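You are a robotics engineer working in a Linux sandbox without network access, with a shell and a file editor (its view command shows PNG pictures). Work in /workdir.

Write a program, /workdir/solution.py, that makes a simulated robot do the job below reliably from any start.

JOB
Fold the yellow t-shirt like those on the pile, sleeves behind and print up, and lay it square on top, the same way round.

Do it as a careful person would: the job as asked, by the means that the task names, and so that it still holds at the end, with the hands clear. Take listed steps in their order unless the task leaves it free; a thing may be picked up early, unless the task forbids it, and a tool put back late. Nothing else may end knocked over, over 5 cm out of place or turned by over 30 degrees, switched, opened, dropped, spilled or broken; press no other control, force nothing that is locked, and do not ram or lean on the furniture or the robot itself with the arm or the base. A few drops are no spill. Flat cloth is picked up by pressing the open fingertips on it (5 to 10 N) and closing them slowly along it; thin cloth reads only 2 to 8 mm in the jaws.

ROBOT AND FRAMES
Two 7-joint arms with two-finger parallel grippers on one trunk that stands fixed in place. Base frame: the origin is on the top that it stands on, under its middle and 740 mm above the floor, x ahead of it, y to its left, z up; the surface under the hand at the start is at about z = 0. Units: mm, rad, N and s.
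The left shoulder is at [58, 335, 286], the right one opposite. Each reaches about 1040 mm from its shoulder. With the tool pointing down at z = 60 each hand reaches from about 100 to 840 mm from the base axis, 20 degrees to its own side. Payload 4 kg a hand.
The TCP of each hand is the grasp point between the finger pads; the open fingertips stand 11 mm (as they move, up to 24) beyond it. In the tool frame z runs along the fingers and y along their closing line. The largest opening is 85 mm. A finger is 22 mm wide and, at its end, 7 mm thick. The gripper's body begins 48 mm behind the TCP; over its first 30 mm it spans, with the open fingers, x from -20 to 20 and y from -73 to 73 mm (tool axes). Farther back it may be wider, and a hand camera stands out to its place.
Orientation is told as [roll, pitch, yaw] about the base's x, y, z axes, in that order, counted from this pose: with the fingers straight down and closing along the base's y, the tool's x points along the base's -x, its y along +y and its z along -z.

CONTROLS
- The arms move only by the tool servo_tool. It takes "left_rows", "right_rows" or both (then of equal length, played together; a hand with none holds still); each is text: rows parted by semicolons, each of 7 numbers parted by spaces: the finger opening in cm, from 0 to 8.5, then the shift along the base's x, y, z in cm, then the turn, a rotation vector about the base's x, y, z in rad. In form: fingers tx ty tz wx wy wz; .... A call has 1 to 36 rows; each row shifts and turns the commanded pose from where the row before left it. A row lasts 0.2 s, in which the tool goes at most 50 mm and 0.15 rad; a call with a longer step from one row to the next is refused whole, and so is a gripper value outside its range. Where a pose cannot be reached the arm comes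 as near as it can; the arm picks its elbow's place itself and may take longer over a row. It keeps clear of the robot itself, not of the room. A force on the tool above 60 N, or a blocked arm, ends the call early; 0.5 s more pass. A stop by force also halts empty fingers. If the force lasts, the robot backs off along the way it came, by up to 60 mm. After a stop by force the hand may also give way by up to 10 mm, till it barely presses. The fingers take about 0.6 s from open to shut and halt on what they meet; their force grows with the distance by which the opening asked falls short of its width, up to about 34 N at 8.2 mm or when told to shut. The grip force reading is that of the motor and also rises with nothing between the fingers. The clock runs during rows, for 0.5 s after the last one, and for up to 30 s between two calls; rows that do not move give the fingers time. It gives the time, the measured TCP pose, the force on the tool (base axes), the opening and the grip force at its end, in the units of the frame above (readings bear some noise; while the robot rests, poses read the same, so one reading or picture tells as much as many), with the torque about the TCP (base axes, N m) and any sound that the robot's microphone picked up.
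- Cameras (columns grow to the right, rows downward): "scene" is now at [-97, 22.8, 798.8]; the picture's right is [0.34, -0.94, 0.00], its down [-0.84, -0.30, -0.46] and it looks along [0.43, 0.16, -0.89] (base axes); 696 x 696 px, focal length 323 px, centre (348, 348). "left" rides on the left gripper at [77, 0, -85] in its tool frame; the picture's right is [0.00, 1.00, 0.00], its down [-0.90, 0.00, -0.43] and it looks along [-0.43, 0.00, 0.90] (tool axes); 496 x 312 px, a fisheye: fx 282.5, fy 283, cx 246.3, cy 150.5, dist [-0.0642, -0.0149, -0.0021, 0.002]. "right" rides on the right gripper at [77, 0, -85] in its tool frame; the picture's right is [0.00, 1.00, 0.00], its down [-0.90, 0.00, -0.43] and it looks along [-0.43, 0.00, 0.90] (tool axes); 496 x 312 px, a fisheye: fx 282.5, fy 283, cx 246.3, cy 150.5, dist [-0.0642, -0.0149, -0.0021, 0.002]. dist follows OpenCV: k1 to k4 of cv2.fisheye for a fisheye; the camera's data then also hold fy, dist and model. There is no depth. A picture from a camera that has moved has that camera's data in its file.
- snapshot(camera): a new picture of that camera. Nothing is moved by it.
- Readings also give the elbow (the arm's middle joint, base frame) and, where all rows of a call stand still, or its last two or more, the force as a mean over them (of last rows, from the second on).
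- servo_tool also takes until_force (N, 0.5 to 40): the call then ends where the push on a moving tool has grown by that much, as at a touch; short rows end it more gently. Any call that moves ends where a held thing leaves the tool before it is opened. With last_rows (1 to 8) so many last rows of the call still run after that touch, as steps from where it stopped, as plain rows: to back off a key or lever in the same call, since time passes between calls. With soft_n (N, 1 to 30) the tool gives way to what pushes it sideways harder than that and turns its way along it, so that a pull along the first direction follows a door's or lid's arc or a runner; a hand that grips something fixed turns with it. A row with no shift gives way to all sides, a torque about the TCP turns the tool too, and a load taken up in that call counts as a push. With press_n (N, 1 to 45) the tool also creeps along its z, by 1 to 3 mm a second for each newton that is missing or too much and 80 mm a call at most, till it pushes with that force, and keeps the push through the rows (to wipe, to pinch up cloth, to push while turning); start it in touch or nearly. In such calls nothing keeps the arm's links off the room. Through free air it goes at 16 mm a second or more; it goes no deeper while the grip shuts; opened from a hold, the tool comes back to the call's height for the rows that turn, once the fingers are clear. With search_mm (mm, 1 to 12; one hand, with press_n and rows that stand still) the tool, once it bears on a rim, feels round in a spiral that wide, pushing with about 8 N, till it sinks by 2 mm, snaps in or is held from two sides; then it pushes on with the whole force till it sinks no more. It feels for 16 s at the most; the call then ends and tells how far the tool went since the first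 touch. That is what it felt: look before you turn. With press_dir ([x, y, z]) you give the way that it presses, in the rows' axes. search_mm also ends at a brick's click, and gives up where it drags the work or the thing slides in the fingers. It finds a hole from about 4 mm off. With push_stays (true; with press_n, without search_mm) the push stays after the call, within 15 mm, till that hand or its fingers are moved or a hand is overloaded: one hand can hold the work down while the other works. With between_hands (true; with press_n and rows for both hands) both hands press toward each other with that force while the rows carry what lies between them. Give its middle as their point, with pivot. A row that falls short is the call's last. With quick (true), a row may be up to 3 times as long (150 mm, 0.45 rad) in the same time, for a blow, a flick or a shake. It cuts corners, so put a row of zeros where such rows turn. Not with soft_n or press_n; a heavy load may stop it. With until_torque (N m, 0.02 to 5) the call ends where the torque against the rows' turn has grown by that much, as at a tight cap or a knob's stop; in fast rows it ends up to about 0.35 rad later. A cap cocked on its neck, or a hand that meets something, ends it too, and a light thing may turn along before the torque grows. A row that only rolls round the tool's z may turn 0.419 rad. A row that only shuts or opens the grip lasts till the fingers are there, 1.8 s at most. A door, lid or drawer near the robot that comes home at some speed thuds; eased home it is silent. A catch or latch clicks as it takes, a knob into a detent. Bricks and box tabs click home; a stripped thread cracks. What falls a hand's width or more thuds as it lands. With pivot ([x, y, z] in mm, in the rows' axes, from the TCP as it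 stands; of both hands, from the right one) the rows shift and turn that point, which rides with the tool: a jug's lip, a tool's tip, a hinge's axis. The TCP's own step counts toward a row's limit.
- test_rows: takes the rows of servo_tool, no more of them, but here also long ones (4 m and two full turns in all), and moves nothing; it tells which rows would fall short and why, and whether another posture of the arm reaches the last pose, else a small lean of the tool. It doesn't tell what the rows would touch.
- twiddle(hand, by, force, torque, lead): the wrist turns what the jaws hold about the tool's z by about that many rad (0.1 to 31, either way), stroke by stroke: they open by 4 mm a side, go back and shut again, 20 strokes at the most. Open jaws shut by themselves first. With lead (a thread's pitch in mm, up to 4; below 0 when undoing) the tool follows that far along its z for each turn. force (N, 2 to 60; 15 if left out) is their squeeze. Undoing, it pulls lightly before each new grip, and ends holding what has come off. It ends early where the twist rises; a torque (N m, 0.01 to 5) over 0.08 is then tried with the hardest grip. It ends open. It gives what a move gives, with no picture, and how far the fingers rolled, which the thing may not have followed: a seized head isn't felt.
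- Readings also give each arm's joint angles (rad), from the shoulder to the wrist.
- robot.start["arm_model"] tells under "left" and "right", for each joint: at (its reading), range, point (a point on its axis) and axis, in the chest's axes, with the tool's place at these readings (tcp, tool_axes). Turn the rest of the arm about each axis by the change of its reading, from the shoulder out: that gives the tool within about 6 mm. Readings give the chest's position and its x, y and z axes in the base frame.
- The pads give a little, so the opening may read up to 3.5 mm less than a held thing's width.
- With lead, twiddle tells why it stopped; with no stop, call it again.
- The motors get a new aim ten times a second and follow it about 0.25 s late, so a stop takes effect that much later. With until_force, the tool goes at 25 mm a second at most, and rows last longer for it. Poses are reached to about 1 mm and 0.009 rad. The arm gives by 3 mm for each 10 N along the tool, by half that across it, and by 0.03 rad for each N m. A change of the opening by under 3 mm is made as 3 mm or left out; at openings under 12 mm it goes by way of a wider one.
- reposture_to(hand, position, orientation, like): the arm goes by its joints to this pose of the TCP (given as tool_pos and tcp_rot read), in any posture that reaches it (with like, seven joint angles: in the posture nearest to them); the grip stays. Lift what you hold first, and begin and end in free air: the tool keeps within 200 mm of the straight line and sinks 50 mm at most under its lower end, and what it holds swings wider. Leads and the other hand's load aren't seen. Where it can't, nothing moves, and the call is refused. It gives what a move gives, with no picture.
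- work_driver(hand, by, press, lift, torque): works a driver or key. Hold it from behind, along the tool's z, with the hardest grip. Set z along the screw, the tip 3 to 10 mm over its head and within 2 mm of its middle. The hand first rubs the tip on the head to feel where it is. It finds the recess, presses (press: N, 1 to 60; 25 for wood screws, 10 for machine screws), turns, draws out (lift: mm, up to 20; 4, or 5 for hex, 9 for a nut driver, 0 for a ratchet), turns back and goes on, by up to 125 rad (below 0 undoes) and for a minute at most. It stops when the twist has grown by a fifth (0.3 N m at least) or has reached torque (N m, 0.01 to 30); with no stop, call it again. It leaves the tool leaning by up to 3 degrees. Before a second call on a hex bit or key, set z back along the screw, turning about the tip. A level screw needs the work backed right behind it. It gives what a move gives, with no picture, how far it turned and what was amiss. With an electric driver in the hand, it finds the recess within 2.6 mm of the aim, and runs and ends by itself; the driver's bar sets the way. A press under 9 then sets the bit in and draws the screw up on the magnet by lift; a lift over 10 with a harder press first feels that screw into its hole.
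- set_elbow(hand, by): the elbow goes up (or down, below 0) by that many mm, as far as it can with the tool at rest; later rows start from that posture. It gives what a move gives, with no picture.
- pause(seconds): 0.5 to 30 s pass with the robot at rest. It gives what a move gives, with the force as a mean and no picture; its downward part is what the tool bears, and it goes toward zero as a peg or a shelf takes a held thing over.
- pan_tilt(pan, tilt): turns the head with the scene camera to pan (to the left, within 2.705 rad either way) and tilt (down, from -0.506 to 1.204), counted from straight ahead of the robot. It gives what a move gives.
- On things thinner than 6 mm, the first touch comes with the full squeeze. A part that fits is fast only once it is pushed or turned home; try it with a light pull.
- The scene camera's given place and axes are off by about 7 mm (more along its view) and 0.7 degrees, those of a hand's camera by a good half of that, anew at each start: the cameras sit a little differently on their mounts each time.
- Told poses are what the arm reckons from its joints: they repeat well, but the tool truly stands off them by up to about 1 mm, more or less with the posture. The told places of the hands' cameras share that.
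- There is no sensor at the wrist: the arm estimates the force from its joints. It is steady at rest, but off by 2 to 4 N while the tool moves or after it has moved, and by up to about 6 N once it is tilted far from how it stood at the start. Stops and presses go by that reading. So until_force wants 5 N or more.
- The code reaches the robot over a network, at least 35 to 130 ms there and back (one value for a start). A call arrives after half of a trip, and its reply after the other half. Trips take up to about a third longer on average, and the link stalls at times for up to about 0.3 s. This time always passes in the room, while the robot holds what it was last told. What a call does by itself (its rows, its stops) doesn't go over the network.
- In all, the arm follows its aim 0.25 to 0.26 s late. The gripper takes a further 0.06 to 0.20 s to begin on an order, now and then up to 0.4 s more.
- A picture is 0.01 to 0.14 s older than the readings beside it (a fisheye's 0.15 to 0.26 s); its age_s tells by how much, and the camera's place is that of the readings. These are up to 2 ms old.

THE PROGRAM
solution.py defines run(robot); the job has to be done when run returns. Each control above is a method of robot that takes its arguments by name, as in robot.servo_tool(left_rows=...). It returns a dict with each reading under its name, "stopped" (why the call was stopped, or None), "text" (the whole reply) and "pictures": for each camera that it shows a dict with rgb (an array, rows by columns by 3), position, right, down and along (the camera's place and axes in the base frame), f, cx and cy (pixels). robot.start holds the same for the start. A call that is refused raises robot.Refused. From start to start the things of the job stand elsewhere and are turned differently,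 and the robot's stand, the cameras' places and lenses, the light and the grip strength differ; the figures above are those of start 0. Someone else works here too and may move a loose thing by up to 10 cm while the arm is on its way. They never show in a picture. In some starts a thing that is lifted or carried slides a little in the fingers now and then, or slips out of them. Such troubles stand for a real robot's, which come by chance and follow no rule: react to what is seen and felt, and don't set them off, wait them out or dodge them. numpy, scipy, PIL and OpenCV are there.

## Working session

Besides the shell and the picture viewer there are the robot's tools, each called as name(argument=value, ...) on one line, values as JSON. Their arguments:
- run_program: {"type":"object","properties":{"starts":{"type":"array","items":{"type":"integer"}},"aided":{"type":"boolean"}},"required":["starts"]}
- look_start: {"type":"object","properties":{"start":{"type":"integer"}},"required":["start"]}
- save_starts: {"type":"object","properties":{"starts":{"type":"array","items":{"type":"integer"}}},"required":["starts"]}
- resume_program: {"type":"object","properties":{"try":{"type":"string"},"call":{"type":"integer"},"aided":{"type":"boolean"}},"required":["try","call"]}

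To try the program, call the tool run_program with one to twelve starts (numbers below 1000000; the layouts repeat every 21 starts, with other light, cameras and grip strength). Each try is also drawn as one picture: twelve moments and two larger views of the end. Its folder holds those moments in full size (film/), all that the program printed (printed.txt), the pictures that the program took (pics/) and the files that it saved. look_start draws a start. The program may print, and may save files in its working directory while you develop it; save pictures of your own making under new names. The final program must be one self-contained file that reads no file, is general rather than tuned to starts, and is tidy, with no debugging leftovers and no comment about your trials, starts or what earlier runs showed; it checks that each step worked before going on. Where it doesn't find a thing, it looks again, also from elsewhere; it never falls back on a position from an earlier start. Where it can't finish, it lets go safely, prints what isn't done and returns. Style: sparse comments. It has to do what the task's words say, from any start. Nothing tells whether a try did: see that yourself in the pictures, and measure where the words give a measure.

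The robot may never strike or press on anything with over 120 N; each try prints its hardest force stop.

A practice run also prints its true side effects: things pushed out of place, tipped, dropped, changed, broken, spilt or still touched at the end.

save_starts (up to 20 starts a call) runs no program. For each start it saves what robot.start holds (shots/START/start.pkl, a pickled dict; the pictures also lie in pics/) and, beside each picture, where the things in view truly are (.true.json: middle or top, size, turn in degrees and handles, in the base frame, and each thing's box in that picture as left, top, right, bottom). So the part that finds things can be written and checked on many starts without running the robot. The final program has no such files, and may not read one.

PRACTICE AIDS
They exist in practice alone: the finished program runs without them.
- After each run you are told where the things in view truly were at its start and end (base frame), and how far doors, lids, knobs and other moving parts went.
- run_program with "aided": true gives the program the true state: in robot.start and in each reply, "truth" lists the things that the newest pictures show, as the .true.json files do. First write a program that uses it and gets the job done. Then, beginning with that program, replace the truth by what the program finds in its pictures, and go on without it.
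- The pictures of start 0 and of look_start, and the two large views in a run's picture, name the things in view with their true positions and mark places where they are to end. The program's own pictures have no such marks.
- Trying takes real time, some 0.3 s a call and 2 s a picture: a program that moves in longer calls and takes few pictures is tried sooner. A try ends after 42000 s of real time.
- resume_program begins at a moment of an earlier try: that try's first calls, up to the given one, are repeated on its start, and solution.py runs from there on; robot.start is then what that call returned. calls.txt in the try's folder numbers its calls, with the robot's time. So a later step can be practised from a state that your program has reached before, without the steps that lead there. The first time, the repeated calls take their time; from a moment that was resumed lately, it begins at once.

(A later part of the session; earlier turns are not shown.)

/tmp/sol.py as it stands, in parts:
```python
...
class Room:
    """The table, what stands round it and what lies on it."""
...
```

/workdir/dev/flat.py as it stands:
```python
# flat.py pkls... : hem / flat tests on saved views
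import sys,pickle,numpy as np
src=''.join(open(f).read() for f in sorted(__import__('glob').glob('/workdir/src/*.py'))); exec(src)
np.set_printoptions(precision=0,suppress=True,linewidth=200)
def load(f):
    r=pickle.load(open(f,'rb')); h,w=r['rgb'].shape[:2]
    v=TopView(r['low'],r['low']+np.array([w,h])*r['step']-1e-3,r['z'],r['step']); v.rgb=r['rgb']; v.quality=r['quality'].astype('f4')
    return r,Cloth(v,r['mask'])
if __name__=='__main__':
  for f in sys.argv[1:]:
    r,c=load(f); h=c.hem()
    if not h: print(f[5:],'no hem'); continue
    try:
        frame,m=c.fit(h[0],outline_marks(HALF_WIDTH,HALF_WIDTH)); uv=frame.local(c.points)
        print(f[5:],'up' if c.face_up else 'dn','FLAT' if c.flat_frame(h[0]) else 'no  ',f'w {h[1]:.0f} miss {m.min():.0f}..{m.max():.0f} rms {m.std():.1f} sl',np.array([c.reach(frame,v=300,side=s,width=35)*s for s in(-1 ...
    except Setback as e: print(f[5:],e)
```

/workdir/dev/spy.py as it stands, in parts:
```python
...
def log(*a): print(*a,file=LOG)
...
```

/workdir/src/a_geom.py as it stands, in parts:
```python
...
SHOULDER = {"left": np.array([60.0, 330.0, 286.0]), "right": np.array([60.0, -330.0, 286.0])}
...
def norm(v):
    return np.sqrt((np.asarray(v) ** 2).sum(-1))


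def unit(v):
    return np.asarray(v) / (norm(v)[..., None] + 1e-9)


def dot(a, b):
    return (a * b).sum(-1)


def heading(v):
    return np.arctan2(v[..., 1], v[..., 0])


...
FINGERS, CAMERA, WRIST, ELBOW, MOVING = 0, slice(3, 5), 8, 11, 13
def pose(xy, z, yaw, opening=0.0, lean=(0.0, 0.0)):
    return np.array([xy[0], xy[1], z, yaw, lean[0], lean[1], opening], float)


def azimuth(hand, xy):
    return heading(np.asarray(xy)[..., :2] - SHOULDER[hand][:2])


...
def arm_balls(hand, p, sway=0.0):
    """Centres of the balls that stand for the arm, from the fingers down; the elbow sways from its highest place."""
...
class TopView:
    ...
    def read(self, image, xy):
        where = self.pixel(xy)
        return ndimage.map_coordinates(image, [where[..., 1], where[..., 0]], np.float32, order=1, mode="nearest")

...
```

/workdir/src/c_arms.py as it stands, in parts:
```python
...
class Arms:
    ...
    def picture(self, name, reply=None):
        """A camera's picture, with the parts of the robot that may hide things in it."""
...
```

run_program(starts=[42,63,84,105,126,147,45,66,87,108,129,150], aided=true)

```text
start 42: the program ran to its end; ended at 518 s after 169 calls; force stops 0; side effects: none; picture: runs/019_start42/film.png
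truly, at the start (base frame, mm): yellow souvenir t-shirt middle [248.0, 100.0, 26.0], its own corners (two of the hem, then the upper outer ends) [[232.0, 111.0, 1.0], [252.0, 47.0, 1.0], [264.0, 7.0, 5.0], [201.0, 187.0, 1.0]], the middle of its top edge [221.0, -11.0, 1.0], 24% lying open; folded yellow t-shirt middle [257.0, 441.0, 31.0], turned 99.0 degrees; folded yellow t-shirt middle [254.0, 444.0, 10.0], turned 96.0 degrees
truly, at the end (base frame, mm): yellow souvenir t-shirt middle [414.0, 175.0, 17.0], its own corners (two of the hem, then the upper outer ends) [[435.0, 413.0, 18.0], [374.0, 276.0, 8.0], [408.0, -11.0, 23.0], [364.0, 97.0, 26.0]], the middle of its top edge [409.0, 26.0, 3.0], 33% lying open; folded yellow t-shirt middle [257.0, 441.0, 31.0], turned 99.0 degrees; folded yellow t-shirt middle [254.0, 444.0, 10.0], turned 96.0 degrees
The shirt is not folded and on the pile: dev time limit

start 63: the program ran to its end; ended at 260 s after 129 calls; force stops 0; side effects: none; picture: runs/019_start63/film.png
truly, at the start (base frame, mm): yellow souvenir t-shirt middle [248.0, 100.0, 26.0], its own corners (two of the hem, then the upper outer ends) [[232.0, 111.0, 1.0], [252.0, 47.0, 1.0], [264.0, 7.0, 5.0], [201.0, 187.0, 1.0]], the middle of its top edge [221.0, -11.0, 1.0], 24% lying open; folded yellow t-shirt middle [257.0, 441.0, 31.0], turned 99.0 degrees; folded yellow t-shirt middle [254.0, 444.0, 10.0], turned 96.0 degrees
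truly, at the end (base frame, mm): yellow souvenir t-shirt middle [259.0, 447.0, 57.0], its own corners (two of the hem, then the upper outer ends) [[171.0, 393.0, 43.0], [181.0, 497.0, 54.0], [220.0, 384.0, 68.0], [238.0, 479.0, 61.0]], the middle of its top edge [148.0, 441.0, 43.0], 26% lying open; folded yellow t-shirt middle [257.0, 441.0, 31.0], turned 99.0 degrees; folded yellow t-shirt middle [254.0, 444.0, 10.0], turned 96.0 degrees

start 84: the program ran to its end; ended at 277 s after 144 calls; force stops 0; side effects: none; picture: runs/019_start84/film.png
truly, at the start (base frame, mm): yellow souvenir t-shirt middle [248.0, 100.0, 26.0], its own corners (two of the hem, then the upper outer ends) [[232.0, 111.0, 1.0], [252.0, 47.0, 1.0], [264.0, 7.0, 5.0], [201.0, 187.0, 1.0]], the middle of its top edge [221.0, -12.0, 1.0], 24% lying open; folded yellow t-shirt middle [257.0, 441.0, 31.0], turned 99.0 degrees; folded yellow t-shirt middle [255.0, 444.0, 10.0], turned 96.0 degrees
truly, at the end (base frame, mm): yellow souvenir t-shirt middle [268.0, 442.0, 57.0], its own corners (two of the hem, then the upper outer ends) [[189.0, 396.0, 50.0], [191.0, 467.0, 46.0], [211.0, 376.0, 55.0], [221.0, 489.0, 71.0]], the middle of its top edge [147.0, 440.0, 43.0], 28% lying open; folded yellow t-shirt middle [257.0, 441.0, 31.0], turned 99.0 degrees; folded yellow t-shirt middle [255.0, 444.0, 10.0], turned 96.0 degrees

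start 105: the program ran to its end; ended at 270 s after 127 calls; force stops 0; side effects: none; picture: runs/019_start105/film.png
truly, at the start (base frame, mm): yellow souvenir t-shirt middle [248.0, 100.0, 26.0], its own corners (two of the hem, then the upper outer ends) [[232.0, 111.0, 1.0], [252.0, 47.0, 1.0], [264.0, 7.0, 5.0], [201.0, 187.0, 1.0]], the middle of its top edge [221.0, -11.0, 1.0], 24% lying open; folded yellow t-shirt middle [257.0, 441.0, 31.0], turned 99.0 degrees; folded yellow t-shirt middle [254.0, 444.0, 10.0], turned 96.0 degrees
truly, at the end (base frame, mm): yellow souvenir t-shirt middle [265.0, 447.0, 59.0], its own corners (two of the hem, then the upper outer ends) [[202.0, 332.0, 53.0], [181.0, 478.0, 51.0], [222.0, 444.0, 62.0], [203.0, 420.0, 60.0]], the middle of its top edge [161.0, 447.0, 43.0], 28% lying open; folded yellow t-shirt middle [257.0, 441.0, 31.0], turned 99.0 degrees; folded yellow t-shirt middle [254.0, 444.0, 10.0], turned 96.0 degrees

start 126: the program ran to its end; ended at 365 s after 194 calls; force stops 0; side effects: none; picture: runs/019_start126/film.png
truly, at the start (base frame, mm): yellow souvenir t-shirt middle [248.0, 100.0, 26.0], its own corners (two of the hem, then the upper outer ends) [[232.0, 111.0, 1.0], [252.0, 47.0, 1.0], [264.0, 7.0, 5.0], [201.0, 187.0, 1.0]], the middle of its top edge [221.0, -12.0, 1.0], 24% lying open; folded yellow t-shirt middle [257.0, 441.0, 31.0], turned 99.0 degrees; folded yellow t-shirt middle [255.0, 444.0, 10.0], turned 96.0 degrees
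truly, at the end (base frame, mm): yellow souvenir t-shirt middle [347.0, 389.0, 38.0], its own corners (two of the hem, then the upper outer ends) [[239.0, 391.0, 46.0], [173.0, 460.0, 57.0], [373.0, 300.0, 18.0], [384.0, 359.0, 22.0]], the middle of its top edge [462.0, 278.0, 2.0], 39% lying open; folded yellow t-shirt middle [257.0, 441.0, 31.0], turned 99.0 degrees; folded yellow t-shirt middle [255.0, 444.0, 10.0], turned 96.0 degrees

start 147: the program ran to its end; ended at 279 s after 133 calls; force stops 0; side effects: eye tee is still touched; picture: runs/019_start147/film.png
truly, at the start (base frame, mm): yellow souvenir t-shirt middle [248.0, 100.0, 26.0], its own corners (two of the hem, then the upper outer ends) [[232.0, 111.0, 1.0], [252.0, 47.0, 1.0], [264.0, 7.0, 5.0], [201.0, 187.0, 1.0]], the middle of its top edge [221.0, -12.0, 1.0], 24% lying open; folded yellow t-shirt middle [257.0, 441.0, 31.0], turned 99.0 degrees; folded yellow t-shirt middle [255.0, 444.0, 10.0], turned 96.0 degrees
truly, at the end (base frame, mm): yellow souvenir t-shirt middle [366.0, -11.0, 15.0], its own corners (two of the hem, then the upper outer ends) [[320.0, -46.0, 12.0], [333.0, 34.0, 10.0], [398.0, -71.0, 20.0], [416.0, -6.0, 7.0]], the middle of its top edge [500.0, 1.0, 2.0], 27% lying open; folded yellow t-shirt middle [257.0, 441.0, 31.0], turned 99.0 degrees; folded yellow t-shirt middle [255.0, 444.0, 10.0], turned 96.0 degrees
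CRASH KeyError('left')

start 45: the program ran to its end; ended at 307 s after 147 calls; force stops 0; side effects: none; picture: runs/019_start45/film.png
truly, at the start (base frame, mm): yellow souvenir t-shirt middle [179.0, -190.0, 26.0], its own corners (two of the hem, then the upper outer ends) [[195.0, -181.0, 1.0], [129.0, -171.0, 1.0], [88.0, -165.0, 5.0], [278.0, -186.0, 1.0]], the middle of its top edge [90.0, -118.0, 1.0], 24% lying open; folded yellow t-shirt middle [412.0, -424.0, 31.0], turned -18.0 degrees; folded yellow t-shirt middle [422.0, -430.0, 10.0], turned -21.0 degrees; cord bracelet bundle middle [693.0, -169.0, 17.0], turned -39.0 degrees
truly, at the end (base frame, mm): yellow souvenir t-shirt middle [406.0, -419.0, 51.0], its own corners (two of the hem, then the upper outer ends) [[355.0, -326.0, 5.0], [518.0, -403.0, 44.0], [443.0, -382.0, 47.0], [375.0, -292.0, 27.0]], the middle of its top edge [493.0, -333.0, 43.0], 35% lying open; folded yellow t-shirt middle [412.0, -424.0, 31.0], turned -18.0 degrees; folded yellow t-shirt middle [422.0, -430.0, 10.0], turned -21.0 degrees

start 66: the program ran to its end; ended at 376 s after 185 calls; force stops 0; side effects: none; picture: runs/019_start66/film.png
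truly, at the start (base frame, mm): yellow souvenir t-shirt middle [179.0, -191.0, 26.0], its own corners (two of the hem, then the upper outer ends) [[195.0, -181.0, 1.0], [129.0, -171.0, 1.0], [87.0, -165.0, 5.0], [278.0, -186.0, 1.0]], the middle of its top edge [89.0, -118.0, 1.0], 24% lying open; folded yellow t-shirt middle [412.0, -424.0, 31.0], turned -18.0 degrees; folded yellow t-shirt middle [421.0, -430.0, 10.0], turned -21.0 degrees; cord bracelet bundle middle [693.0, -170.0, 17.0], turned -39.0 degrees
truly, at the end (base frame, mm): yellow souvenir t-shirt middle [402.0, -432.0, 54.0], its own corners (two of the hem, then the upper outer ends) [[342.0, -302.0, 26.0], [523.0, -417.0, 46.0], [493.0, -423.0, 56.0], [318.0, -349.0, 55.0]], the middle of its top edge [434.0, -331.0, 43.0], 32% lying open; folded yellow t-shirt middle [412.0, -424.0, 31.0], turned -18.0 degrees; folded yellow t-shirt middle [421.0, -430.0, 10.0], turned -21.0 degrees

start 87: the program ran to its end; ended at 684 s after 312 calls; force stops 0; side effects: none; picture: runs/019_start87/film.png
truly, at the start (base frame, mm): yellow souvenir t-shirt middle [179.0, -190.0, 26.0], its own corners (two of the hem, then the upper outer ends) [[195.0, -181.0, 1.0], [129.0, -171.0, 1.0], [88.0, -165.0, 5.0], [278.0, -186.0, 1.0]], the middle of its top edge [90.0, -118.0, 1.0], 24% lying open; folded yellow t-shirt middle [412.0, -424.0, 31.0], turned -18.0 degrees; folded yellow t-shirt middle [422.0, -430.0, 10.0], turned -21.0 degrees
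truly, at the end (base frame, mm): yellow souvenir t-shirt middle [423.0, -449.0, 53.0], its own corners (two of the hem, then the upper outer ends) [[378.0, -310.0, 47.0], [546.0, -412.0, 6.0], [454.0, -380.0, 47.0], [387.0, -412.0, 57.0]], the middle of its top edge [475.0, -362.0, 43.0], 29% lying open; folded yellow t-shirt middle [412.0, -424.0, 31.0], turned -18.0 degrees; folded yellow t-shirt middle [422.0, -430.0, 10.0], turned -21.0 degrees

start 108: the program ran to its end; ended at 491 s after 195 calls; force stops 0; side effects: none; picture: runs/019_start108/film.png
truly, at the start (base frame, mm): yellow souvenir t-shirt middle [179.0, -191.0, 26.0], its own corners (two of the hem, then the upper outer ends) [[195.0, -181.0, 1.0], [129.0, -171.0, 1.0], [87.0, -165.0, 5.0], [278.0, -186.0, 1.0]], the middle of its top edge [89.0, -118.0, 1.0], 24% lying open; folded yellow t-shirt middle [412.0, -424.0, 31.0], turned -18.0 degrees; folded yellow t-shirt middle [421.0, -430.0, 10.0], turned -21.0 degrees; cord bracelet bundle middle [693.0, -170.0, 17.0], turned -39.0 degrees
truly, at the end (base frame, mm): yellow souvenir t-shirt middle [325.0, -65.0, 5.0], its own corners (two of the hem, then the upper outer ends) [[84.0, 55.0, 12.0], [351.0, 209.0, 2.0], [515.0, -65.0, 1.0], [204.0, -272.0, 11.0]], the middle of its top edge [421.0, -240.0, 2.0], 95% lying open; folded yellow t-shirt middle [412.0, -424.0, 31.0], turned -18.0 degrees; folded yellow t-shirt middle [421.0, -430.0, 10.0], turned -21.0 degrees
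The shirt is not folded and on the pile: dev time limit

start 129: the program ran to its end; ended at 576 s after 268 calls; force stops 0; side effects: none; picture: runs/019_start129/film.png
truly, at the start (base frame, mm): yellow souvenir t-shirt middle [179.0, -190.0, 26.0], its own corners (two of the hem, then the upper outer ends) [[195.0, -181.0, 1.0], [129.0, -171.0, 1.0], [88.0, -165.0, 5.0], [278.0, -186.0, 1.0]], the middle of its top edge [90.0, -118.0, 1.0], 24% lying open; folded yellow t-shirt middle [412.0, -424.0, 31.0], turned -18.0 degrees; folded yellow t-shirt middle [422.0, -430.0, 10.0], turned -21.0 degrees; cord bracelet bundle middle [693.0, -169.0, 17.0], turned -39.0 degrees
truly, at the end (base frame, mm): yellow souvenir t-shirt middle [412.0, -348.0, 44.0], its own corners (two of the hem, then the upper outer ends) [[426.0, -327.0, 61.0], [497.0, -359.0, 57.0], [462.0, -302.0, 1.0], [363.0, -295.0, 27.0]], the middle of its top edge [434.0, -270.0, 2.0], 28% lying open; folded yellow t-shirt middle [412.0, -424.0, 31.0], turned -18.0 degrees; folded yellow t-shirt middle [422.0, -430.0, 10.0], turned -21.0 degrees

start 150: the program ran to its end; ended at 457 s after 228 calls; force stops 0; side effects: none; picture: runs/019_start150/film.png
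truly, at the start (base frame, mm): yellow souvenir t-shirt middle [179.0, -190.0, 26.0], its own corners (two of the hem, then the upper outer ends) [[195.0, -181.0, 1.0], [129.0, -171.0, 1.0], [88.0, -165.0, 5.0], [278.0, -186.0, 1.0]], the middle of its top edge [90.0, -118.0, 1.0], 24% lying open; folded yellow t-shirt middle [412.0, -424.0, 31.0], turned -18.0 degrees; folded yellow t-shirt middle [422.0, -430.0, 10.0], turned -21.0 degrees; cord bracelet bundle middle [693.0, -169.0, 17.0], turned -39.0 degrees
truly, at the end (base frame, mm): yellow souvenir t-shirt middle [275.0, 5.0, 9.0], its own corners (two of the hem, then the upper outer ends) [[538.0, -29.0, 15.0], [288.0, -143.0, 15.0], [154.0, 120.0, 1.0], [249.0, -178.0, 3.0]], the middle of its top edge [119.0, 42.0, 2.0], 54% lying open; folded yellow t-shirt middle [412.0, -425.0, 31.0], turned -18.0 degrees; folded yellow t-shirt middle [422.0, -430.0, 10.0], turned -21.0 degrees
The shirt is not folded and on the pile: dev time limit
```

```bash
cd /workdir; python3 dev/sum.py 019 330; for s in 63 84 105 126 45 66 87 129; do echo "--- $s"; grep -h -E "^VAR|^HANG|RESULT" runs/019_start$s/log.txt | cut -c1-200; done; tail -12 runs/019_start147/log.txt | cut -c1-200
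```

```text
42 #02t0 #03T6 #04H1 #05[FFGS0 0 21 2 ]|F0 #06F0 #07G27 {[95](left hand): blocked (hand on the other arm); the comman}<stopped in row 10 (left hand): the>#08T7 #09T0 #10T2 e#11Tx Tx Tx t10  t 517.9 real 2442
45 #02t1 #03T1 #04H11 #05[FFGS2 4 1 8 ]|F2 {[82](right hand): blocked (hand on the other arm); the comma}{[84](right hand): blocked (hand on the other arm); the comma}#06F3 #07G4 #08S10  R:09_end astray 60 out 82  t 307.0 real 1887
63 #02t0 #03T5 #04H1 #05[FFGS0 0 47 3 ]|F0 #06F0 #07G10 #08S2  R:09_end astray 9 out 14  t 259.6 real 1804
66 #02t1 #03T2 #04H10 #05[FFGSx NO]H2 {[69](left hand): blocked (upper arm on something outside); t}#06[FFGSx NO]H8 #07[FFGS1 3 4 13 ]|F1 #08F3 #09G4 #10S10  R:11_end astray 33 out 52  t 375.6 real 2058
84 #02t0 #03T1 #04H5 e#05[FFGS1 0 19 2 ]|F1 #06F1 #07G18 #08S2  R:09_end astray 32 out 11  t 277.4 real 1778
87 #02t2 e#03T1 #04T3 #05T10 #06H2 #07H2 #08[FFGS10 1 7 7 ]|F10 #09<a side did not fold straight>#10T6 {[166](left hand): blocked (upper arm on something outside); t}#11T6 #12H3 #13[FFGS2 1 4 15 ]|F2 {[222](left hand): blocked (upper arm on something outside); t}<stopped in row 6 (left hand): the >#14[FFGS1 1 6 14 ]|F1 e#15F1 #16G7
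105 #02t0 #03T5 #04H1 #05[FFGS0 0 40 2 ]|F0 #06F0 #07G26 #08S1 {[112](left hand): blocked (upper arm on something outside); t} R:09_end astray 20 out 33  t 270.3 real 1650
108 #02t1 #03T1 #04H1 #05[FFGS1 1 4 9 ]|F1 {[65](left hand): blocked (upper arm on something outside); t}<stopped in row 2 (left hand): the >#06[FFGS1 1 7 16 ]|F1 {[83](left hand): blocked (upper arm on something outside); t}<stopped in row 10 (left hand): the>#07[FFGS1 1 8 10 ]|F1 {[102](left hand): blocked (upper arm on something 
126 #02t0 #03T2 #04H4 #05[FFG0 0 55 x NO]H10 e#06H3 #07[FFG1 0 10 2 ]|F1 #08F0 #09G4 #104  R:11_end astray inf out inf  t 362.9 real 2042
129 #02t3 #03T0 #04H1 e#05[FFG1 1 4 43 ]|F1 {[67](left hand): blocked; the commanded pose is now the meas}<stopped in row 5 (left hand): the >#06T1 #07H2 #08[FFG1 2 6 34 ]|F1 {[120](left hand): blocked (upper arm on something outside); t}<stopped in row 9 (left hand): the >#09H3 #10[FFG3 1 4 x NO]H8 #11H4 {[172](left hand): blocked 
147 #02t0 #03T5 #04H4 #05[FFGS0 0 52 2 ]|F0 #06F0 #0733 #087 #09Sx #10t0 <Traceback (most recent c> t 278.8 real 1553
150 #02t1 e#03T1 #04H2 #05[FFGS1 3 4 30 ]|F1 {[62](left hand): blocked; the commanded pose is now the meas}<stopped in row 4 (left hand): the >#06[FFGS1 3 4 9 ]|F1 {[80](left hand): blocked; the commanded pose is now the meas}<stopped in row 5 (left hand): the >#07[FFGS1 3 4 27 ]|F1 {[100](left hand): blocked (upper arm on something
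--- 63
VAR {'lines': (76, 85), 'carry': 'split'}
HANG shut bar 122 z 9 [-10 180   1] [  5 160   1] [-74  79   9] [29 68  9] [ -3 178  -7]
HANG half bar 123 z 209 [ -49   23 -201] [  40    7 -186] [ -67    8 -124] [  34   -7 -100] [   6  -17 -206]
HANG hang bar 124 z 288 [ -51    8 -202] [  41    2 -188] [ -67   -1 -127] [  34  -10 -102] [   3  -38 -208]
HANG over bar 123 z 289 [ -44   22 -204] [  43   16 -190] [ -62    4 -133] [  29   -3 -106] [ -10  -10 -207]
HANG laid bar 122 z 185 [ -51  -44 -146] [  51  -43 -145] [ -63  -37 -117] [  31  -29 -102] [ -10  -72 -183]
HANG end bar 122 z 55 [ -47 -178  -12] [  56 -160    0] [ -59 -128   13] [  34 -104    6] [   3 -197  -12]
== RESULT 09_end astray 9 out 14 [-7.5 13.1] -0.5 box [[-104, 91], [62, 113], [87, -88], [-73, -115]] own [[34, 92], [-67, 66], [51, 45], [-41, 13]] neck [-17, 108] top 81.0
--- 84
VAR {'lines': (68, 84), 'carry': 'split'}
HANG shut bar 114 z 8 [ 14 151   7] [  1 152   1] [-78  99  18] [52 83  3] [  2 189  -6]
HANG half bar 119 z 214 [ -45   11 -183] [  23   20 -181] [ -72    7 -144] [  51  -14 -125] [   4  -12 -211]
HANG hang bar 118 z 295 [ -45    8 -185] [  26   11 -181] [ -68    2 -149] [  52  -23 -124] [   6  -34 -217]
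HANG over bar 117 z 298 [ -44   20 -187] [  22   27 -180] [ -66    9 -153] [  41  -18 -129] [  -9  -22 -215]
HANG laid bar 117 z 192 [ -42  -46 -150] [  25  -32 -149] [ -64  -26 -140] [  46  -35 -120] [  -1  -80 -190]
HANG end bar 117 z 56 [ -39 -167   -5] [  31 -160   -9] [ -61 -148    0] [  51 -127   15] [   8 -206  -13]
== RESULT 09_end astray 32 out 11 [-25.8   6.5] 4.0 box [[-103, 90], [83, 97], [71, -111], [-70, -117]] own [[34, 74], [-36, 61], [57, 56], [-53, 28]] neck [-16, 109] top 78.0
--- 105
VAR {'lines': (80, 86), 'carry': 'quick'}
HANG shut bar 130 z 7 [  0 174  -3] [  9 166   3] [-4 74 18] [ -8 113   8] [ -1 174  -6]
HANG half bar 133 z 126 [   0  116 -121] [  10  107 -115] [ -3  37 -77] [  -8   58 -110] [  -2  115 -124]
HANG laid bar 132 z 287 [ -44   14 -212] [  51   23 -203] [  18    0 -142] [  -3    0 -166] [  -4  -10 -206]
HANG end bar 129 z 51 [-117 -147    4] [  28 -161    1] [  -7 -120   11] [ -29 -139   10] [  -1 -184   -8]
== RESULT 09_end astray 20 out 33 [-12.5   3. ] -3.0 box [[-114, 74], [87, 96], [72, -100], [-84, -114]] own [[99, 71], [-48, 69], [-8, 34], [12, 57]] neck [-21, 94] top 86.0
--- 126
VAR {'lines': (84, 88), 'carry': 'split', 'collar': 1}
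HANG shut bar 131 z 5 [-21  16  -3] [33 13 14] [-47 -75  14] [   0 -113    8] [-1  5 -3]
HANG half bar 133 z 194 [-21  11 -24] [36  7  6] [ -51    9 -173] [  -3  -30 -180] [  -3   91 -192]
HANG hang bar 132 z 269 [-26   0 -32] [38  4  7] [ -52   33 -248] [  -3   -3 -256] [  -5  117 -267]
HANG over bar 132 z 270 [-41 -13 -44] [39  3  0] [-153  -38 -251] [ -97  -12 -248] [-200   42 -268]
HANG laid bar 131 z 174 [-38   3 -45] [38  3  0] [-153   23 -154] [ -98   50 -151] [-201  102 -172]
HANG end bar 133 z 56 [-47  45 -10] [46  0  4] [-154  168  -38] [-97 185 -34] [-187  254  -54]
== RESULT 11_end astray inf out inf box [[58, 88], [230, -139], [140, -245], [-88, 84]] own [[47, 26], [-32, 80], [157, -93], [101, -113]] neck [193, -177] top 110.0
--- 45
VAR {'lines': (84, 86), 'carry': 'split'}
HANG shut bar 119 z 8 [-14 173  -4] [ 32 178  -3] [ -4 111  25] [-8 83  6] [ -7 185  -6]
HANG half bar 121 z 218 [-112   23 -202] [  52    5 -190] [   3    9 -157] [ -62    0 -207] [  23  -31 -216]
HANG hang bar 121 z 303 [-101   44 -202] [  56   13 -190] [   6   25 -155] [ -67   20 -209] [  23   -4 -220]
HANG over bar 120 z 302 [-110   35 -204] [  89   23 -187] [  15   24 -164] [ -72    4 -214] [  39  -15 -224]
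HANG laid bar 119 z 197 [ -85   -5 -193] [  86  -29 -156] [  15  -16 -153] [ -67  -45 -194] [  44  -59 -195]
HANG end bar 121 z 58 [ -81 -170  -53] [  95 -151  -13] [  18 -149  -13] [ -73 -208  -31] [  44 -214  -21]
== RESULT 09_end astray 60 out 82 [-14.   10.2] -17.5 box [[-127, 76], [137, 107], [94, -88], [-64, -126]] own [[84, 76], [-94, 53], [-17, 50], [76, 114]] neck [-49, 112] top 73.0
--- 66
VAR {'lines': (76, 85), 'carry': 'split'}
HANG shut bar 127 z 9 [-13 179  -3] [  5 178  -5] [26 76 11] [-61 103   2] [-14 172  -7]
HANG half bar 133 z 208 [ -52    2 -201] [  44   12 -187] [  28    6 -115] [ -73   -1 -140] [ -12  -26 -201]
HANG hang bar 131 z 287 [ -61   21 -201] [  44   28 -187] [  27   19 -118] [ -77   13 -139] [ -15   -2 -204]
HANG over bar 130 z 288 [ -94    4 -207] [ 106   28 -194] [  70   13 -140] [-103   -5 -144] [ -17  -31 -197]
HANG laid bar 130 z 185 [ -93  -33 -183] [ 103  -24 -150] [  74  -19 -131] [-114  -36 -133] [ -15  -58 -183]
HANG end bar 131 z 58 [-105 -182  -32] [ 104 -134  -11] [  78 -118    0] [-112 -132   -6] [ -10 -190  -15]
== RESULT 11_end astray 33 out 52 [7.4 0.7] 10.0 box [[-116, 66], [122, 85], [92, -103], [-69, -124]] own [[104, 94], [-103, 41], [-77, 26], [113, 42]] neck [8, 95] top 79.0
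--- 87
VAR {'lines': (68, 84), 'carry': 'split'}
HANG shut bar 116 z 10 [ -6 180  -8] [ 18 177  -8] [-25 103   5] [-21  55   3] [  6 163  -8]
HANG half bar 121 z 208 [ -22   20 -188] [   8   21 -196] [ -28   19 -127] [-20   3 -77] [   6  -14 -192]
HANG hang bar 119 z 284 [ -22   20 -189] [  13   22 -196] [ -26   19 -129] [-19   4 -79] [   8  -19 -193]
HANG over bar 116 z 285 [ -74   -8 -201] [ 113    4 -194] [  19   -5 -162] [-37  -5 -93] [  15  -33 -176]
HANG laid bar 119 z 186 [ -90  -51 -172] [ 105  -38 -178] [   8  -40 -142] [-42  -4 -98] [  12  -63 -170]
HANG end bar 120 z 59 [ -73 -187  -11] [ 120 -150  -53] [  22 -148  -11] [-29 -95  -2] [  34 -171  -16]
== RESULT 18_end astray 58 out 44 [-24.4 -12.8] -13.0 box [[-148, 33], [78, 95], [71, -104], [-70, -132]] own [[68, 98], [-124, 53], [-26, 55], [27, 4]] neck [-41, 78] top 80.0
--- 129
VAR {'lines': (84, 88), 'carry': 'split', 'collar': 1}
HANG shut bar 130 z 7 [32 -5 16] [-62  -2   6] [-50  35   7] [56 65 20] [ 1 -5 -5]
HANG half bar 132 z 180 [36  3 16] [-62  -1   6] [ -50  -49 -162] [  56  -15 -149] [   2  -92 -178]
HANG hang bar 132 z 249 [38  5 20] [-62   1   6] [ -50  -75 -232] [  57  -42 -218] [   3 -118 -247]
HANG over bar 132 z 250 [41  7 19] [-60   1   4] [  -2  242 -249] [  89  205 -220] [  39  257 -248]
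HANG laid bar 133 z 140 [39  8 18] [-61   0   3] [  -6  160 -139] [  86  127 -110] [  35  177 -138]
HANG end bar 133 z 54 [36  7 22] [-61   1   4] [ -4  54 -53] [ 91  25 -26] [ 34  74 -52]
== RESULT 16_end astray inf out inf box [[-16, 205], [120, 109], [105, -31], [-79, -21]] own [[17, 97], [-61, 88], [-10, 131], [86, 108]] neck [27, 153] top 81.0
    frame = self.spread(cloth)
  File "solution.py", line 1361, in spread
    return self.act(self.tosses(cloth))
           ~~~~~~~~^^^^^^^^^^^^^^^^^^^^
  File "solution.py", line 1283, in act
    return carry_out(self.arms, paths)
  File "solution.py", line 1630, in carry_out
    c=part(CARRY); z=c['left'][:,2]; high=np.flatnonzero(z>z.max()-9); n=len(z)
                     ~^^^^^^^^
KeyError: 'left'

DONE t 278.8 real 1553
```

```bash
cd /workdir && python3 dev/show.py -1.2 4 runs/019*/*_end.pkl
```

```text
(no output)
```

View /workdir/v/a.png

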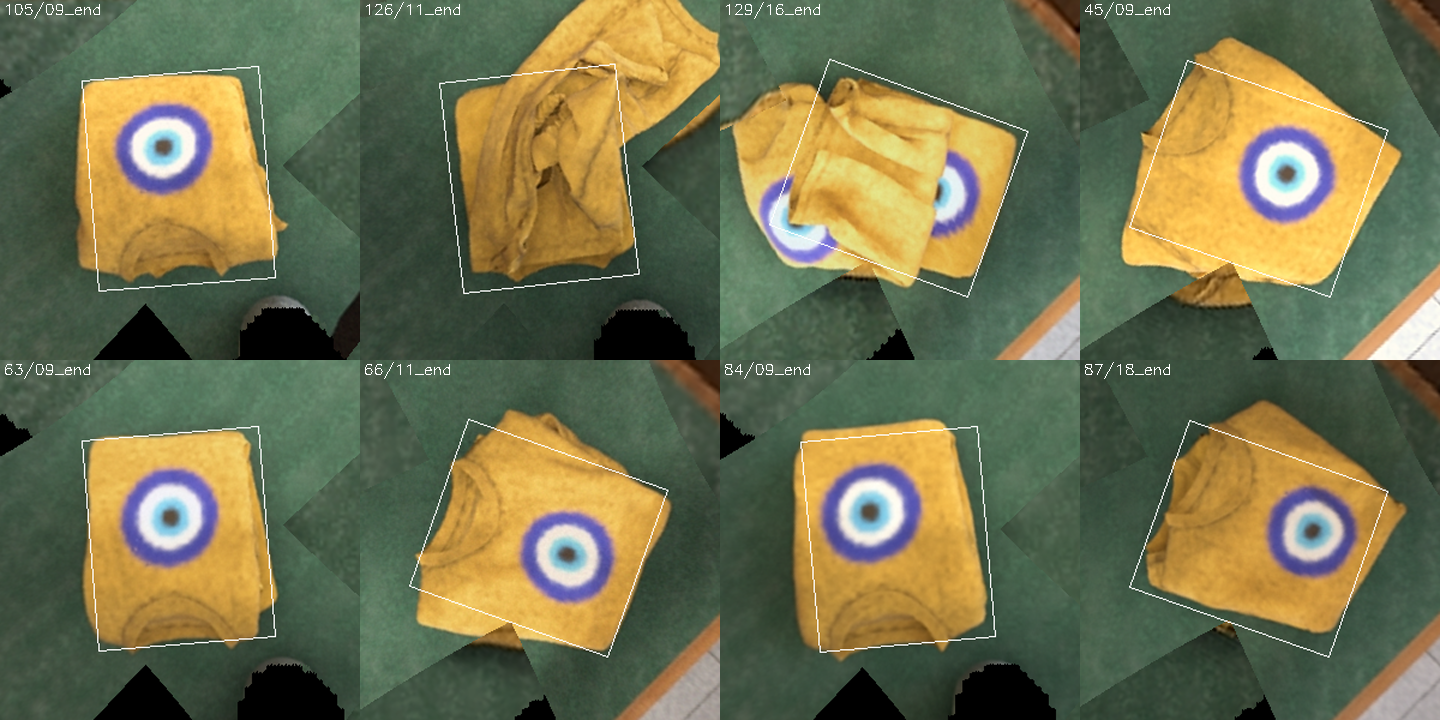

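```bash
cd /workdir && grep -h ROOM runs/019_start{45,66,87,108,129,150,105}/log.txt | cut -c1-200; for s in 42 45 66 87 105 108 129 150; do echo "-- $s"; grep -B1 STOPPED runs/019_start$s/log.txt | grep -v "^--" | sed 's/; the commanded.*//' | cut -c1-250 | head -6; done
```

```text
ROOM [303.7 238.8 875.6 411.4] [0 1 0 0] shift [-5.  12.5  0. ] home [358.3  78.8] [ 358.3 -581.2] cpu 9.7
ROOM [298.4 247.5 864.1 397.4] [0 1 0 0] shift [ 2.5 -2.5  0. ] home [358.3  78.8] [ 358.3 -581.2] cpu 9.2
ROOM [295.6 247.5 866.9 400.2] [0 1 0 0] shift [ 2.5 -2.5  0. ] home [358.3  78.8] [ 358.3 -581.2] cpu 10.4
ROOM [272.9 230.5 855.6 400.2] [0 1 0 0] shift [ 25. -20.   0.] home [358.3  78.8] [ 358.3 -581.2] cpu 9.8
ROOM [287.3 242.9 867.3 402.1] [0 1 0 0] shift [  7.5 -15.    0. ] home [358.3  78.8] [ 358.3 -581.2] cpu 10.0
ROOM [297.1 244.  881.3 406.8] [0 1 0 0] shift [-12.5   7.5   0. ] home [358.3  78.8] [ 358.3 -581.2] cpu 10.1
ROOM [722.8 157.5 456.2 495.3] [0 0 0 1] shift [12.5  0.   0. ] home [358.3 581.2] [ 432.6 -445.3] cpu 7.6
-- 42
PLAN call 94 cpu 10.9 l [ 96.4 -46. ] -> [ 469.3 -166.4] maxlean 0.95 pinchlean [0.1 0.3] r [141.3  81.1] -> [510.7 -38.1] maxlean 0.62 pinchlean [0.1 0.2] costs [ 72.   51.7  53.9  27.3  99.4  51.3  39.7  71.2  33.2  62.4 104.7 101.8]
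  [95] t=194.1 (1109) 10q l:[115  47  89] y-0.5 q7 1.1 l[-0.6 -0.1] el146 w38.3 F4 r:[135  27  95] y-0.5 q7 -1.7 l[0.3 0.1] el59 w41.2 F5 STOPPED stopped in row 10 (left hand): the arm was blocked (hand on the other arm)
-- 45
  [80] t=194.8 (1149) 1 r:[419 -25 337] y0.0 q7 -0.0 l[-0.  0.] el16 w85.6 F30 
  [82] t=197.4 (1154) 4q r:[429 -22 333] y0.0 q7 0.1 l[-0.   0.2] el19 w85.2 F1 STOPPED stopped in row 4 (right hand): the arm was blocked (hand on the other arm)
  [83] t=199.1 (1157) 4q r:[469  -1 325] y0.0 q7 0.1 l[0.3 0.3] el2 w85.6 F28 
  [84] t=200.3 (1159) 1 r:[474  -3 322] y0.0 q7 0.0 l[0.3 0.3] el2 w85.2 F2 STOPPED stopped in row 1 (right hand): the arm was blocked (hand on the other arm)
-- 66
PLAN call 68 cpu 1.6 l [341.5 173. ] -> [  56.1 -128.1] maxlean 0.53 pinchlean [0.1 0.1] r [97.4 42.6] -> [ 251.9 -323.9] maxlean 0.45 pinchlean [0. 0.] costs [2.1]
  [69] t=165.6 (901) 8q l:[340 149 129] y-1.4 q7 1.0 l[0. 0.] el113 w44.1 F1 r:[ 210 -110  126] y-0.9 q7 -1.1 l[ 0. -0.] el48 w43.5 F4 STOPPED stopped in row 7 (left hand): the arm was blocked (upper arm on something outside)
-- 87
PLAN call 165 cpu 2.5 l [372.8 165.5] -> [243.3 184.7] maxlean 0.62 pinchlean [0.3 0. ] r [ 198.5 -229.5] -> [ 548.7 -120.7] maxlean 0.56 pinchlean [-0.5  0.3] costs [6.4]
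  [166] t=394.1 (1838) 10q l:[372 137 137] y-1.5 q7 1.0 l[0. 0.] el105 w47.2 F1 r:[ 261 -387  140] y-0.4 q7 -0.5 l[-0.1 -0. ] el12 w48.1 F2 STOPPED stopped in row 8 (left hand): the arm was blocked (upper arm on something outside)
  [221] t=509.8 (2221) 10p l:[ 497 -139    4] y-1.5 q7 1.0 l[0.1 0.1] el155 w2.3 F10 r:[ 254 -309    5] y0.7 q7 -0.1 l[-0.2 -0.2] el40 w2.9 F11 
  [222] t=511.4 (2238) 10 l:[ 455 -101   68] y-1.5 q7 0.8 l[0.1 0. ] el185 w2.0 F1 r:[ 230 -285   49] y0.5 q7 -0.3 l[-0.1 -0.4] el36 w2.9 F2 STOPPED stopped in row 6 (left hand): the arm was blocked (upper arm on something outside)
-- 105
HANG half bar 133 z 126 [   0  116 -121] [  10  107 -115] [ -3  37 -77] [  -8   58 -110] [  -2  115 -124]
  [112] t=241.9 (1489) 10q l:[135 495 275] y0.5 q7 -1.4 l[-0.  -0.1] el307 w7.8 F2 r:[143 365 299] y-2.9 q7 -2.5 l[-0.6  0.4] el79 w4.4 F10 STOPPED stopped in row 10 (left hand): the arm was blocked (upper arm on something outside)
-- 108
  [64] t=137.0 (783) 10p l:[ 501 -145    4] y-1.5 q7 1.2 l[-0.1 -0.1] el150 w2.0 F11 r:[ 259 -323    6] y0.7 q7 -0.1 l[-0.2 -0.2] el42 w2.8 F11 
  [65] t=137.9 (799) 6 l:[ 486 -147    5] y-1.6 q7 1.2 l[-0.1 -0.1] el154 w2.0 F2 r:[ 256 -320    9] y0.7 q7 -0.1 l[-0.3 -0.2] el44 w2.8 F3 STOPPED stopped in row 2 (left hand): the arm was blocked (upper arm on something outside)
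  [82] t=164.1 (881) 2 l:[ 493 -137    8] y-1.5 q7 1.2 l[-0.1 -0.1] el146 w38.0 F1 r:[ 262 -331   11] y0.8 q7 0.0 l[-0.3 -0.2] el32 w37.6 F1 
  [83] t=166.8 (922) 10p l:[ 474 -135    4] y-1.5 q7 1.1 l[-0.1 -0.1] el153 w3.6 F5 r:[ 250 -319    6] y0.7 q7 -0.0 l[-0.3 -0.2] el34 w2.8 F3 STOPPED stopped in row 10 (left hand): the arm was blocked (upper arm on something outside)
  [101] t=195.0 (1046) 6 l:[387 -38   6] y-1.5 q7 0.6 l[0.1 0. ] el180 w3.6 F5 r:[ 177 -248   13] y0.2 q7 -0.4 l[-0.3 -0.4] el41 w2.4 F2 
  [102] t=196.5 (1067) 5 l:[361 -16  32] y-1.5 q7 0.6 l[0.1 0. ] el181 w23.6 F2 r:[ 152 -222   39] y-0.1 q7 -0.4 l[-0.2 -0.4] el52 w24.4 F2 STOPPED stopped in row 5 (left hand): the arm was blocked (upper arm on something outside)
-- 129
  [66] t=159.1 (873) 10p l:[ 489 -137    4] y-1.5 q7 1.0 l[0.1 0.1] el150 w2.7 F10 r:[ 249 -316    6] y0.7 q7 -0.1 l[-0.2 -0.3] el37 w2.3 F10 
  [67] t=160.5 (898) 6 l:[422 -70  68] y-1.5 q7 0.8 l[0.1 0. ] el184 w2.7 F2 r:[ 212 -281   45] y0.5 q7 -0.1 l[-0.2 -0.3] el48 w2.7 F2 STOPPED stopped in row 5 (left hand): the arm was blocked
  [119] t=263.0 (1445) 2 l:[ 474 -153   10] y-1.5 q7 1.0 l[-0.1 -0.1] el173 w38.0 F1 r:[ 272 -334   10] y0.8 q7 0.0 l[-0.2 -0.3] el45 w38.4 F2 
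  [120] t=265.3 (1486) 10p l:[ 461 -152    5] y-1.5 q7 1.0 l[-0.1 -0.1] el177 w2.7 F4 r:[ 265 -327    6] y0.8 q7 -0.0 l[-0.2 -0.2] el45 w6.5 F2 STOPPED stopped in row 9 (left hand): the arm was blocked (upper arm on something outside)
PLAN call 171 cpu 2.4 l [361.8 188.9] -> [349.9 195.3] maxlean 0.62 pinchlean [0.1 0.1] r [111.7  39.7] -> [99.5 46.3] maxlean 0.01 pinchlean [0. 0.] costs [3.5]
  [172] t=396.7 (2046) 8q l:[353 148 138] y-1.3 q7 0.8 l[ 0. -0.] el110 w50.5 F2 r:[ 261 -160  135] y-0.7 q7 -0.8 l[ 0. -0.] el38 w50.2 F3 STOPPED stopped in row 6 (left hand): the arm was blocked (upper arm on something outside)
-- 150
PLAN call 61 cpu 0.6 r [ 253.9 -293. ] -> [ 184.6 -227.7] maxlean 0.40 pinchlean [-0.2 -0.2] l [ 478.6 -116.5] -> [353.2   1.7] maxlean 0.12 pinchlean [0.1 0.1] costs [0.8]
  [62] t=154.1 (946) 4q l:[458 -74 121] y-1.1 q7 0.6 l[0. 0.] el147 w38.4 F1 r:[ 292 -378  119] y0.6 q7 0.5 l[-0. -0.] el16 w38.1 F2 STOPPED stopped in row 4 (left hand): the arm was blocked
PLAN call 79 cpu 0.6 r [ 253.9 -292.6] -> [ 185.4 -228.4] maxlean 0.40 pinchlean [-0.2 -0.2] l [ 477.3 -114.1] -> [355.    0.5] maxlean 0.12 pinchlean [0.1 0.1] costs [0.8]
  [80] t=173.0 (985) 5q l:[460 -81 122] y-1.1 q7 0.7 l[ 0. -0.] el150 w38.1 F1 r:[ 289 -370  116] y0.6 q7 0.5 l[-0. -0.] el17 w38.1 F2 STOPPED stopped in row 5 (left hand): the arm was blocked
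PLAN call 99 cpu 0.6 r [ 252.5 -292.8] -> [ 183.7 -227.7] maxlean 0.40 pinchlean [-0.2 -0.2] l [ 476.6 -114.9] -> [354.7   0.4] maxlean 0.12 pinchlean [0.1 0.1] costs [0.8]
  [100] t=193.1 (1028) 4q l:[452 -69 128] y-1.1 q7 0.6 l[0. 0.] el147 w38.1 F2 r:[ 293 -386  121] y0.6 q7 0.5 l[-0. -0.] el15 w38.4 F2 STOPPED stopped in row 4 (left hand): the arm was blocked (upper arm on something outside)
```

```bash
cd /workdir && sed -n '60,66p' runs/019_start108/calls.txt | cut -c1-400; ls runs/019_start108/film; python3 - <<'E'
import cv2,numpy as np
a=cv2.imread('/workdir/runs/019_start108/pics/000_scene.png')
b=cv2.imread(sorted(__import__('glob').glob('/workdir/runs/019_start108/film/*.png'))[4])
cv2.imwrite('/workdir/v/a.png',np.hstack([a,cv2.resize(b[:,120:520],(696,696))]))
E
```

```text
60 129.8 s test_rows
61 130.5 s test_rows
62 132.6 s servo_tool
63 134.4 s servo_tool
64 137.0 s servo_tool
65 137.9 s servo_tool
66 139.7 s servo_tool
00_0s.png
01_27s.png
02_55s.png
03_85s.png
04_117s.png
05_145s.png
06_204s.png
07_241s.png
08_307s.png
09_360s.png
10_416s.png
11_491s.png
```

View /workdir/v/a.png

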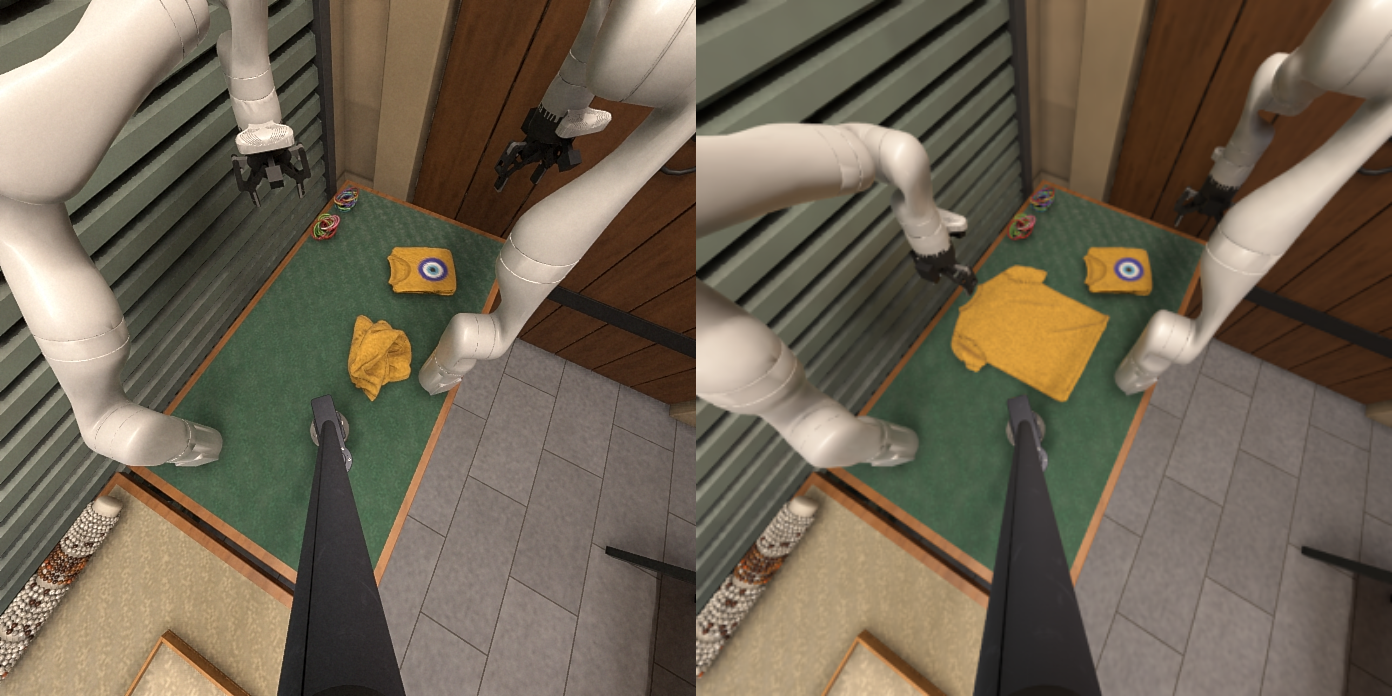

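```bash
cd /workdir && cat > /tmp/t.py <<'E'
import sys,re,glob; sys.path.insert(0,'/workdir/dev')
from flat import *
np.set_printoptions(precision=2)
pat=r'([lr]):\[([^\]]*)\] y(\S+) q7 (\S+) l\[([^\]]*)\] el(\d+)'
def elbows(hand,p,el):
    b=arm_balls(hand,p); e=b[ELBOW]; s=SHOULDER[hand]; ax=unit(b[WRIST]-s); r=norm(e-s-ax*dot(e-s,ax)); a=2*np.arcsin(min(el/2/r,1))
    return [s+Rotation.from_rotvec(ax*k*a).apply(e-s) for k in(1,-1)],b[WRIST]
for d in sys.argv[1:]:
    n=int(d.split('start')[1]); st=pickle.load(open(f'shots/{n%21}/start.pkl','rb'))
    class R: start=st
    a=Arms(R); room=Room([a.picture('scene',st)]); L=open(d+'/log.txt').read()
    ed=np.array(re.search(r'ROOM \[([^\]]*)\]',L)[1].split(),float); print(d,'normals',np.degrees(heading(room.normals)).round(),ed)
    for l in L.split('\n'):
        if 'STOPPED' in l and 'blocked' in l and 'other arm' not in l:
            hand='left' if '(left hand)' in l else 'right'
            for m in re.findall(pat,l):
                if m[0]==hand[0]:
                    t=np.array(m[1].split(),float); p=pose(t,t[2],azimuth(hand,t)+float(m[2]),0,np.array(m[4].split(),float)); E,w=elbows(hand,p,float(m[5]))
                    print(l.split()[0],hand,'el',m[5],*[f"{e.round()} gaps {(ed-room.normals@e[:2]).round()}" for e in E])
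E
python3 /tmp/t.py runs/019_start{66,87,108,129,150,105} runs/018_start22; python3 -c "
import pickle,numpy as np
s=pickle.load(open('/workdir/shots/3/start.pkl','rb'));print(s['arm_model']['left'],s['left_joint angles'],s['left_elbow'])"
```

```text
runs/019_start66 normals [ 135. -135.  -45.   45.] [298.4 247.5 864.1 397.4]
[69] left el 113 [106. 168. 672.] gaps [255. 441. 908. 204.] [227. 354. 672.] gaps [208. 658. 954. -14.]
runs/019_start87 normals [ 135. -135.  -45.   45.] [295.6 247.5 866.9 400.2]
[166] left el 105 [129. 166. 668.] gaps [269. 456. 893. 192.] [238. 342. 668.] gaps [222. 657. 941.  -9.]
[222] left el 185 [136. -23. 503.] gaps [407. 327. 755. 320.] [394. 194. 503.] gaps [437. 664. 726. -16.]
runs/019_start108 normals [ 135. -135.  -45.   45.] [272.9 230.5 855.6 400.2]
[65] left el 154 [231. -28. 426.] gaps [456. 374. 672. 257.] [424. 171. 426.] gaps [451. 651. 677. -21.]
[83] left el 153 [224. -23. 445.] gaps [448. 372. 681. 258.] [419. 179. 445.] gaps [443. 653. 686. -22.]
[102] left el 181 [ 87.  15. 564.] gaps [324. 302. 804. 328.] [358. 225. 564.] gaps [367. 643. 761. -12.]
[104] left el 181 [ 71.  33. 585.] gaps [299. 304. 829. 326.] [343. 241. 585.] gaps [345. 644. 783. -13.]
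runs/019_start129 normals [ 135. -135.  -45.   45.] [287.3 242.9 867.3 402.1]
[67] left el 184 [113.  -4. 536.] gaps [370. 320. 784. 325.] [378. 213. 536.] gaps [404. 660. 751. -15.]
[120] left el 177 [202. -42. 422.] gaps [460. 356. 694. 289.] [427. 176. 422.] gaps [465. 669. 689. -24.]
[172] left el 110 [112. 170. 672.] gaps [246. 443. 909. 202.] [226. 354. 672.] gaps [197. 653. 958.  -8.]
runs/019_start150 normals [ 135. -135.  -45.   45.] [297.1 244.  881.3 406.8]
[62] left el 147 [172.  19. 547.] gaps [406. 379. 773. 271.] [369. 213. 547.] gaps [408. 656. 771.  -5.]
[80] left el 150 [173.  13. 540.] gaps [410. 376. 769. 275.] [373. 209. 540.] gaps [413. 656. 765.  -5.]
[100] left el 147 [167.  24. 555.] gaps [398. 379. 780. 272.] [364. 218. 555.] gaps [401. 656. 778.  -5.]
[124] left el 178 [ 70.  37. 589.] gaps [320. 320. 858. 331.] [340. 244. 589.] gaps [365. 657. 814.  -6.]
[126] left el 178 [ 52.  58. 607.] gaps [293. 322. 885. 329.] [324. 262. 607.] gaps [341. 658. 837.  -7.]
runs/019_start105 normals [ 89. 179. -91.  -1.] [722.8 157.5 456.2 495.3]
[112] left el 307 [322. 276. 611.] gaps [443. 476. 736. 176.] [-172.  463.  611.] gaps [262. -20. 917. 672.]
runs/018_start22 normals [ 89. 179. -91.  -1.] [810.  32. 366. 624.]
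[140] right el 136 [  93. -472.  681.] gaps [1281.  130. -105.  526.] [ 145. -212.  681.] gaps [1020.  179.  156.  477.]
{'at': [0.7559, 0.60092, -0.01326, 0.83706, 0.00785, 1.70396, 2.37504], 'range': [[-3.05433, 3.05433], [-2.19911, 2.19911], [-3.05433, 3.05433], [0.03491, 2.53073], [-3.05433, 3.05433], [-2.04204, 2.04204], [-3.05433, 3.05433]], 'point': [[60.0, 330.0, -128.3], [63.7, 333.9, 0.0], [154.6, 257.0, 173.6], [236.7, 170.8, 347.1], [381.2, 23.0, 374.8], [456.8, -49.9, 388.8], [456.6, -50.0, 221.4]], 'axis': [[0.0, 0.0, -1.0], [0.686, 0.7276, 0.0], [0.4114, -0.3878, 0.8248], [0.6939, 0.72, -0.0075], [0.7144, -0.6871, 0.1325], [0.6932, 0.7208, 0.0003], [0.0, 0.0004, -1.0]], 'slides': [False, False, False, False, False, False, False], 'tcp': [456.6, -49.9, 79.3], 'tool_axes': [[-1.0, -0.0006, 0.0], [-0.0006, 1.0, 0.0004], [0.0, 0.0004, -1.0]]} [0.756, 0.6, -0.014, 0.838, 0.007, 1.703, 2.375] [236.9, 170.9, 633.2]
```

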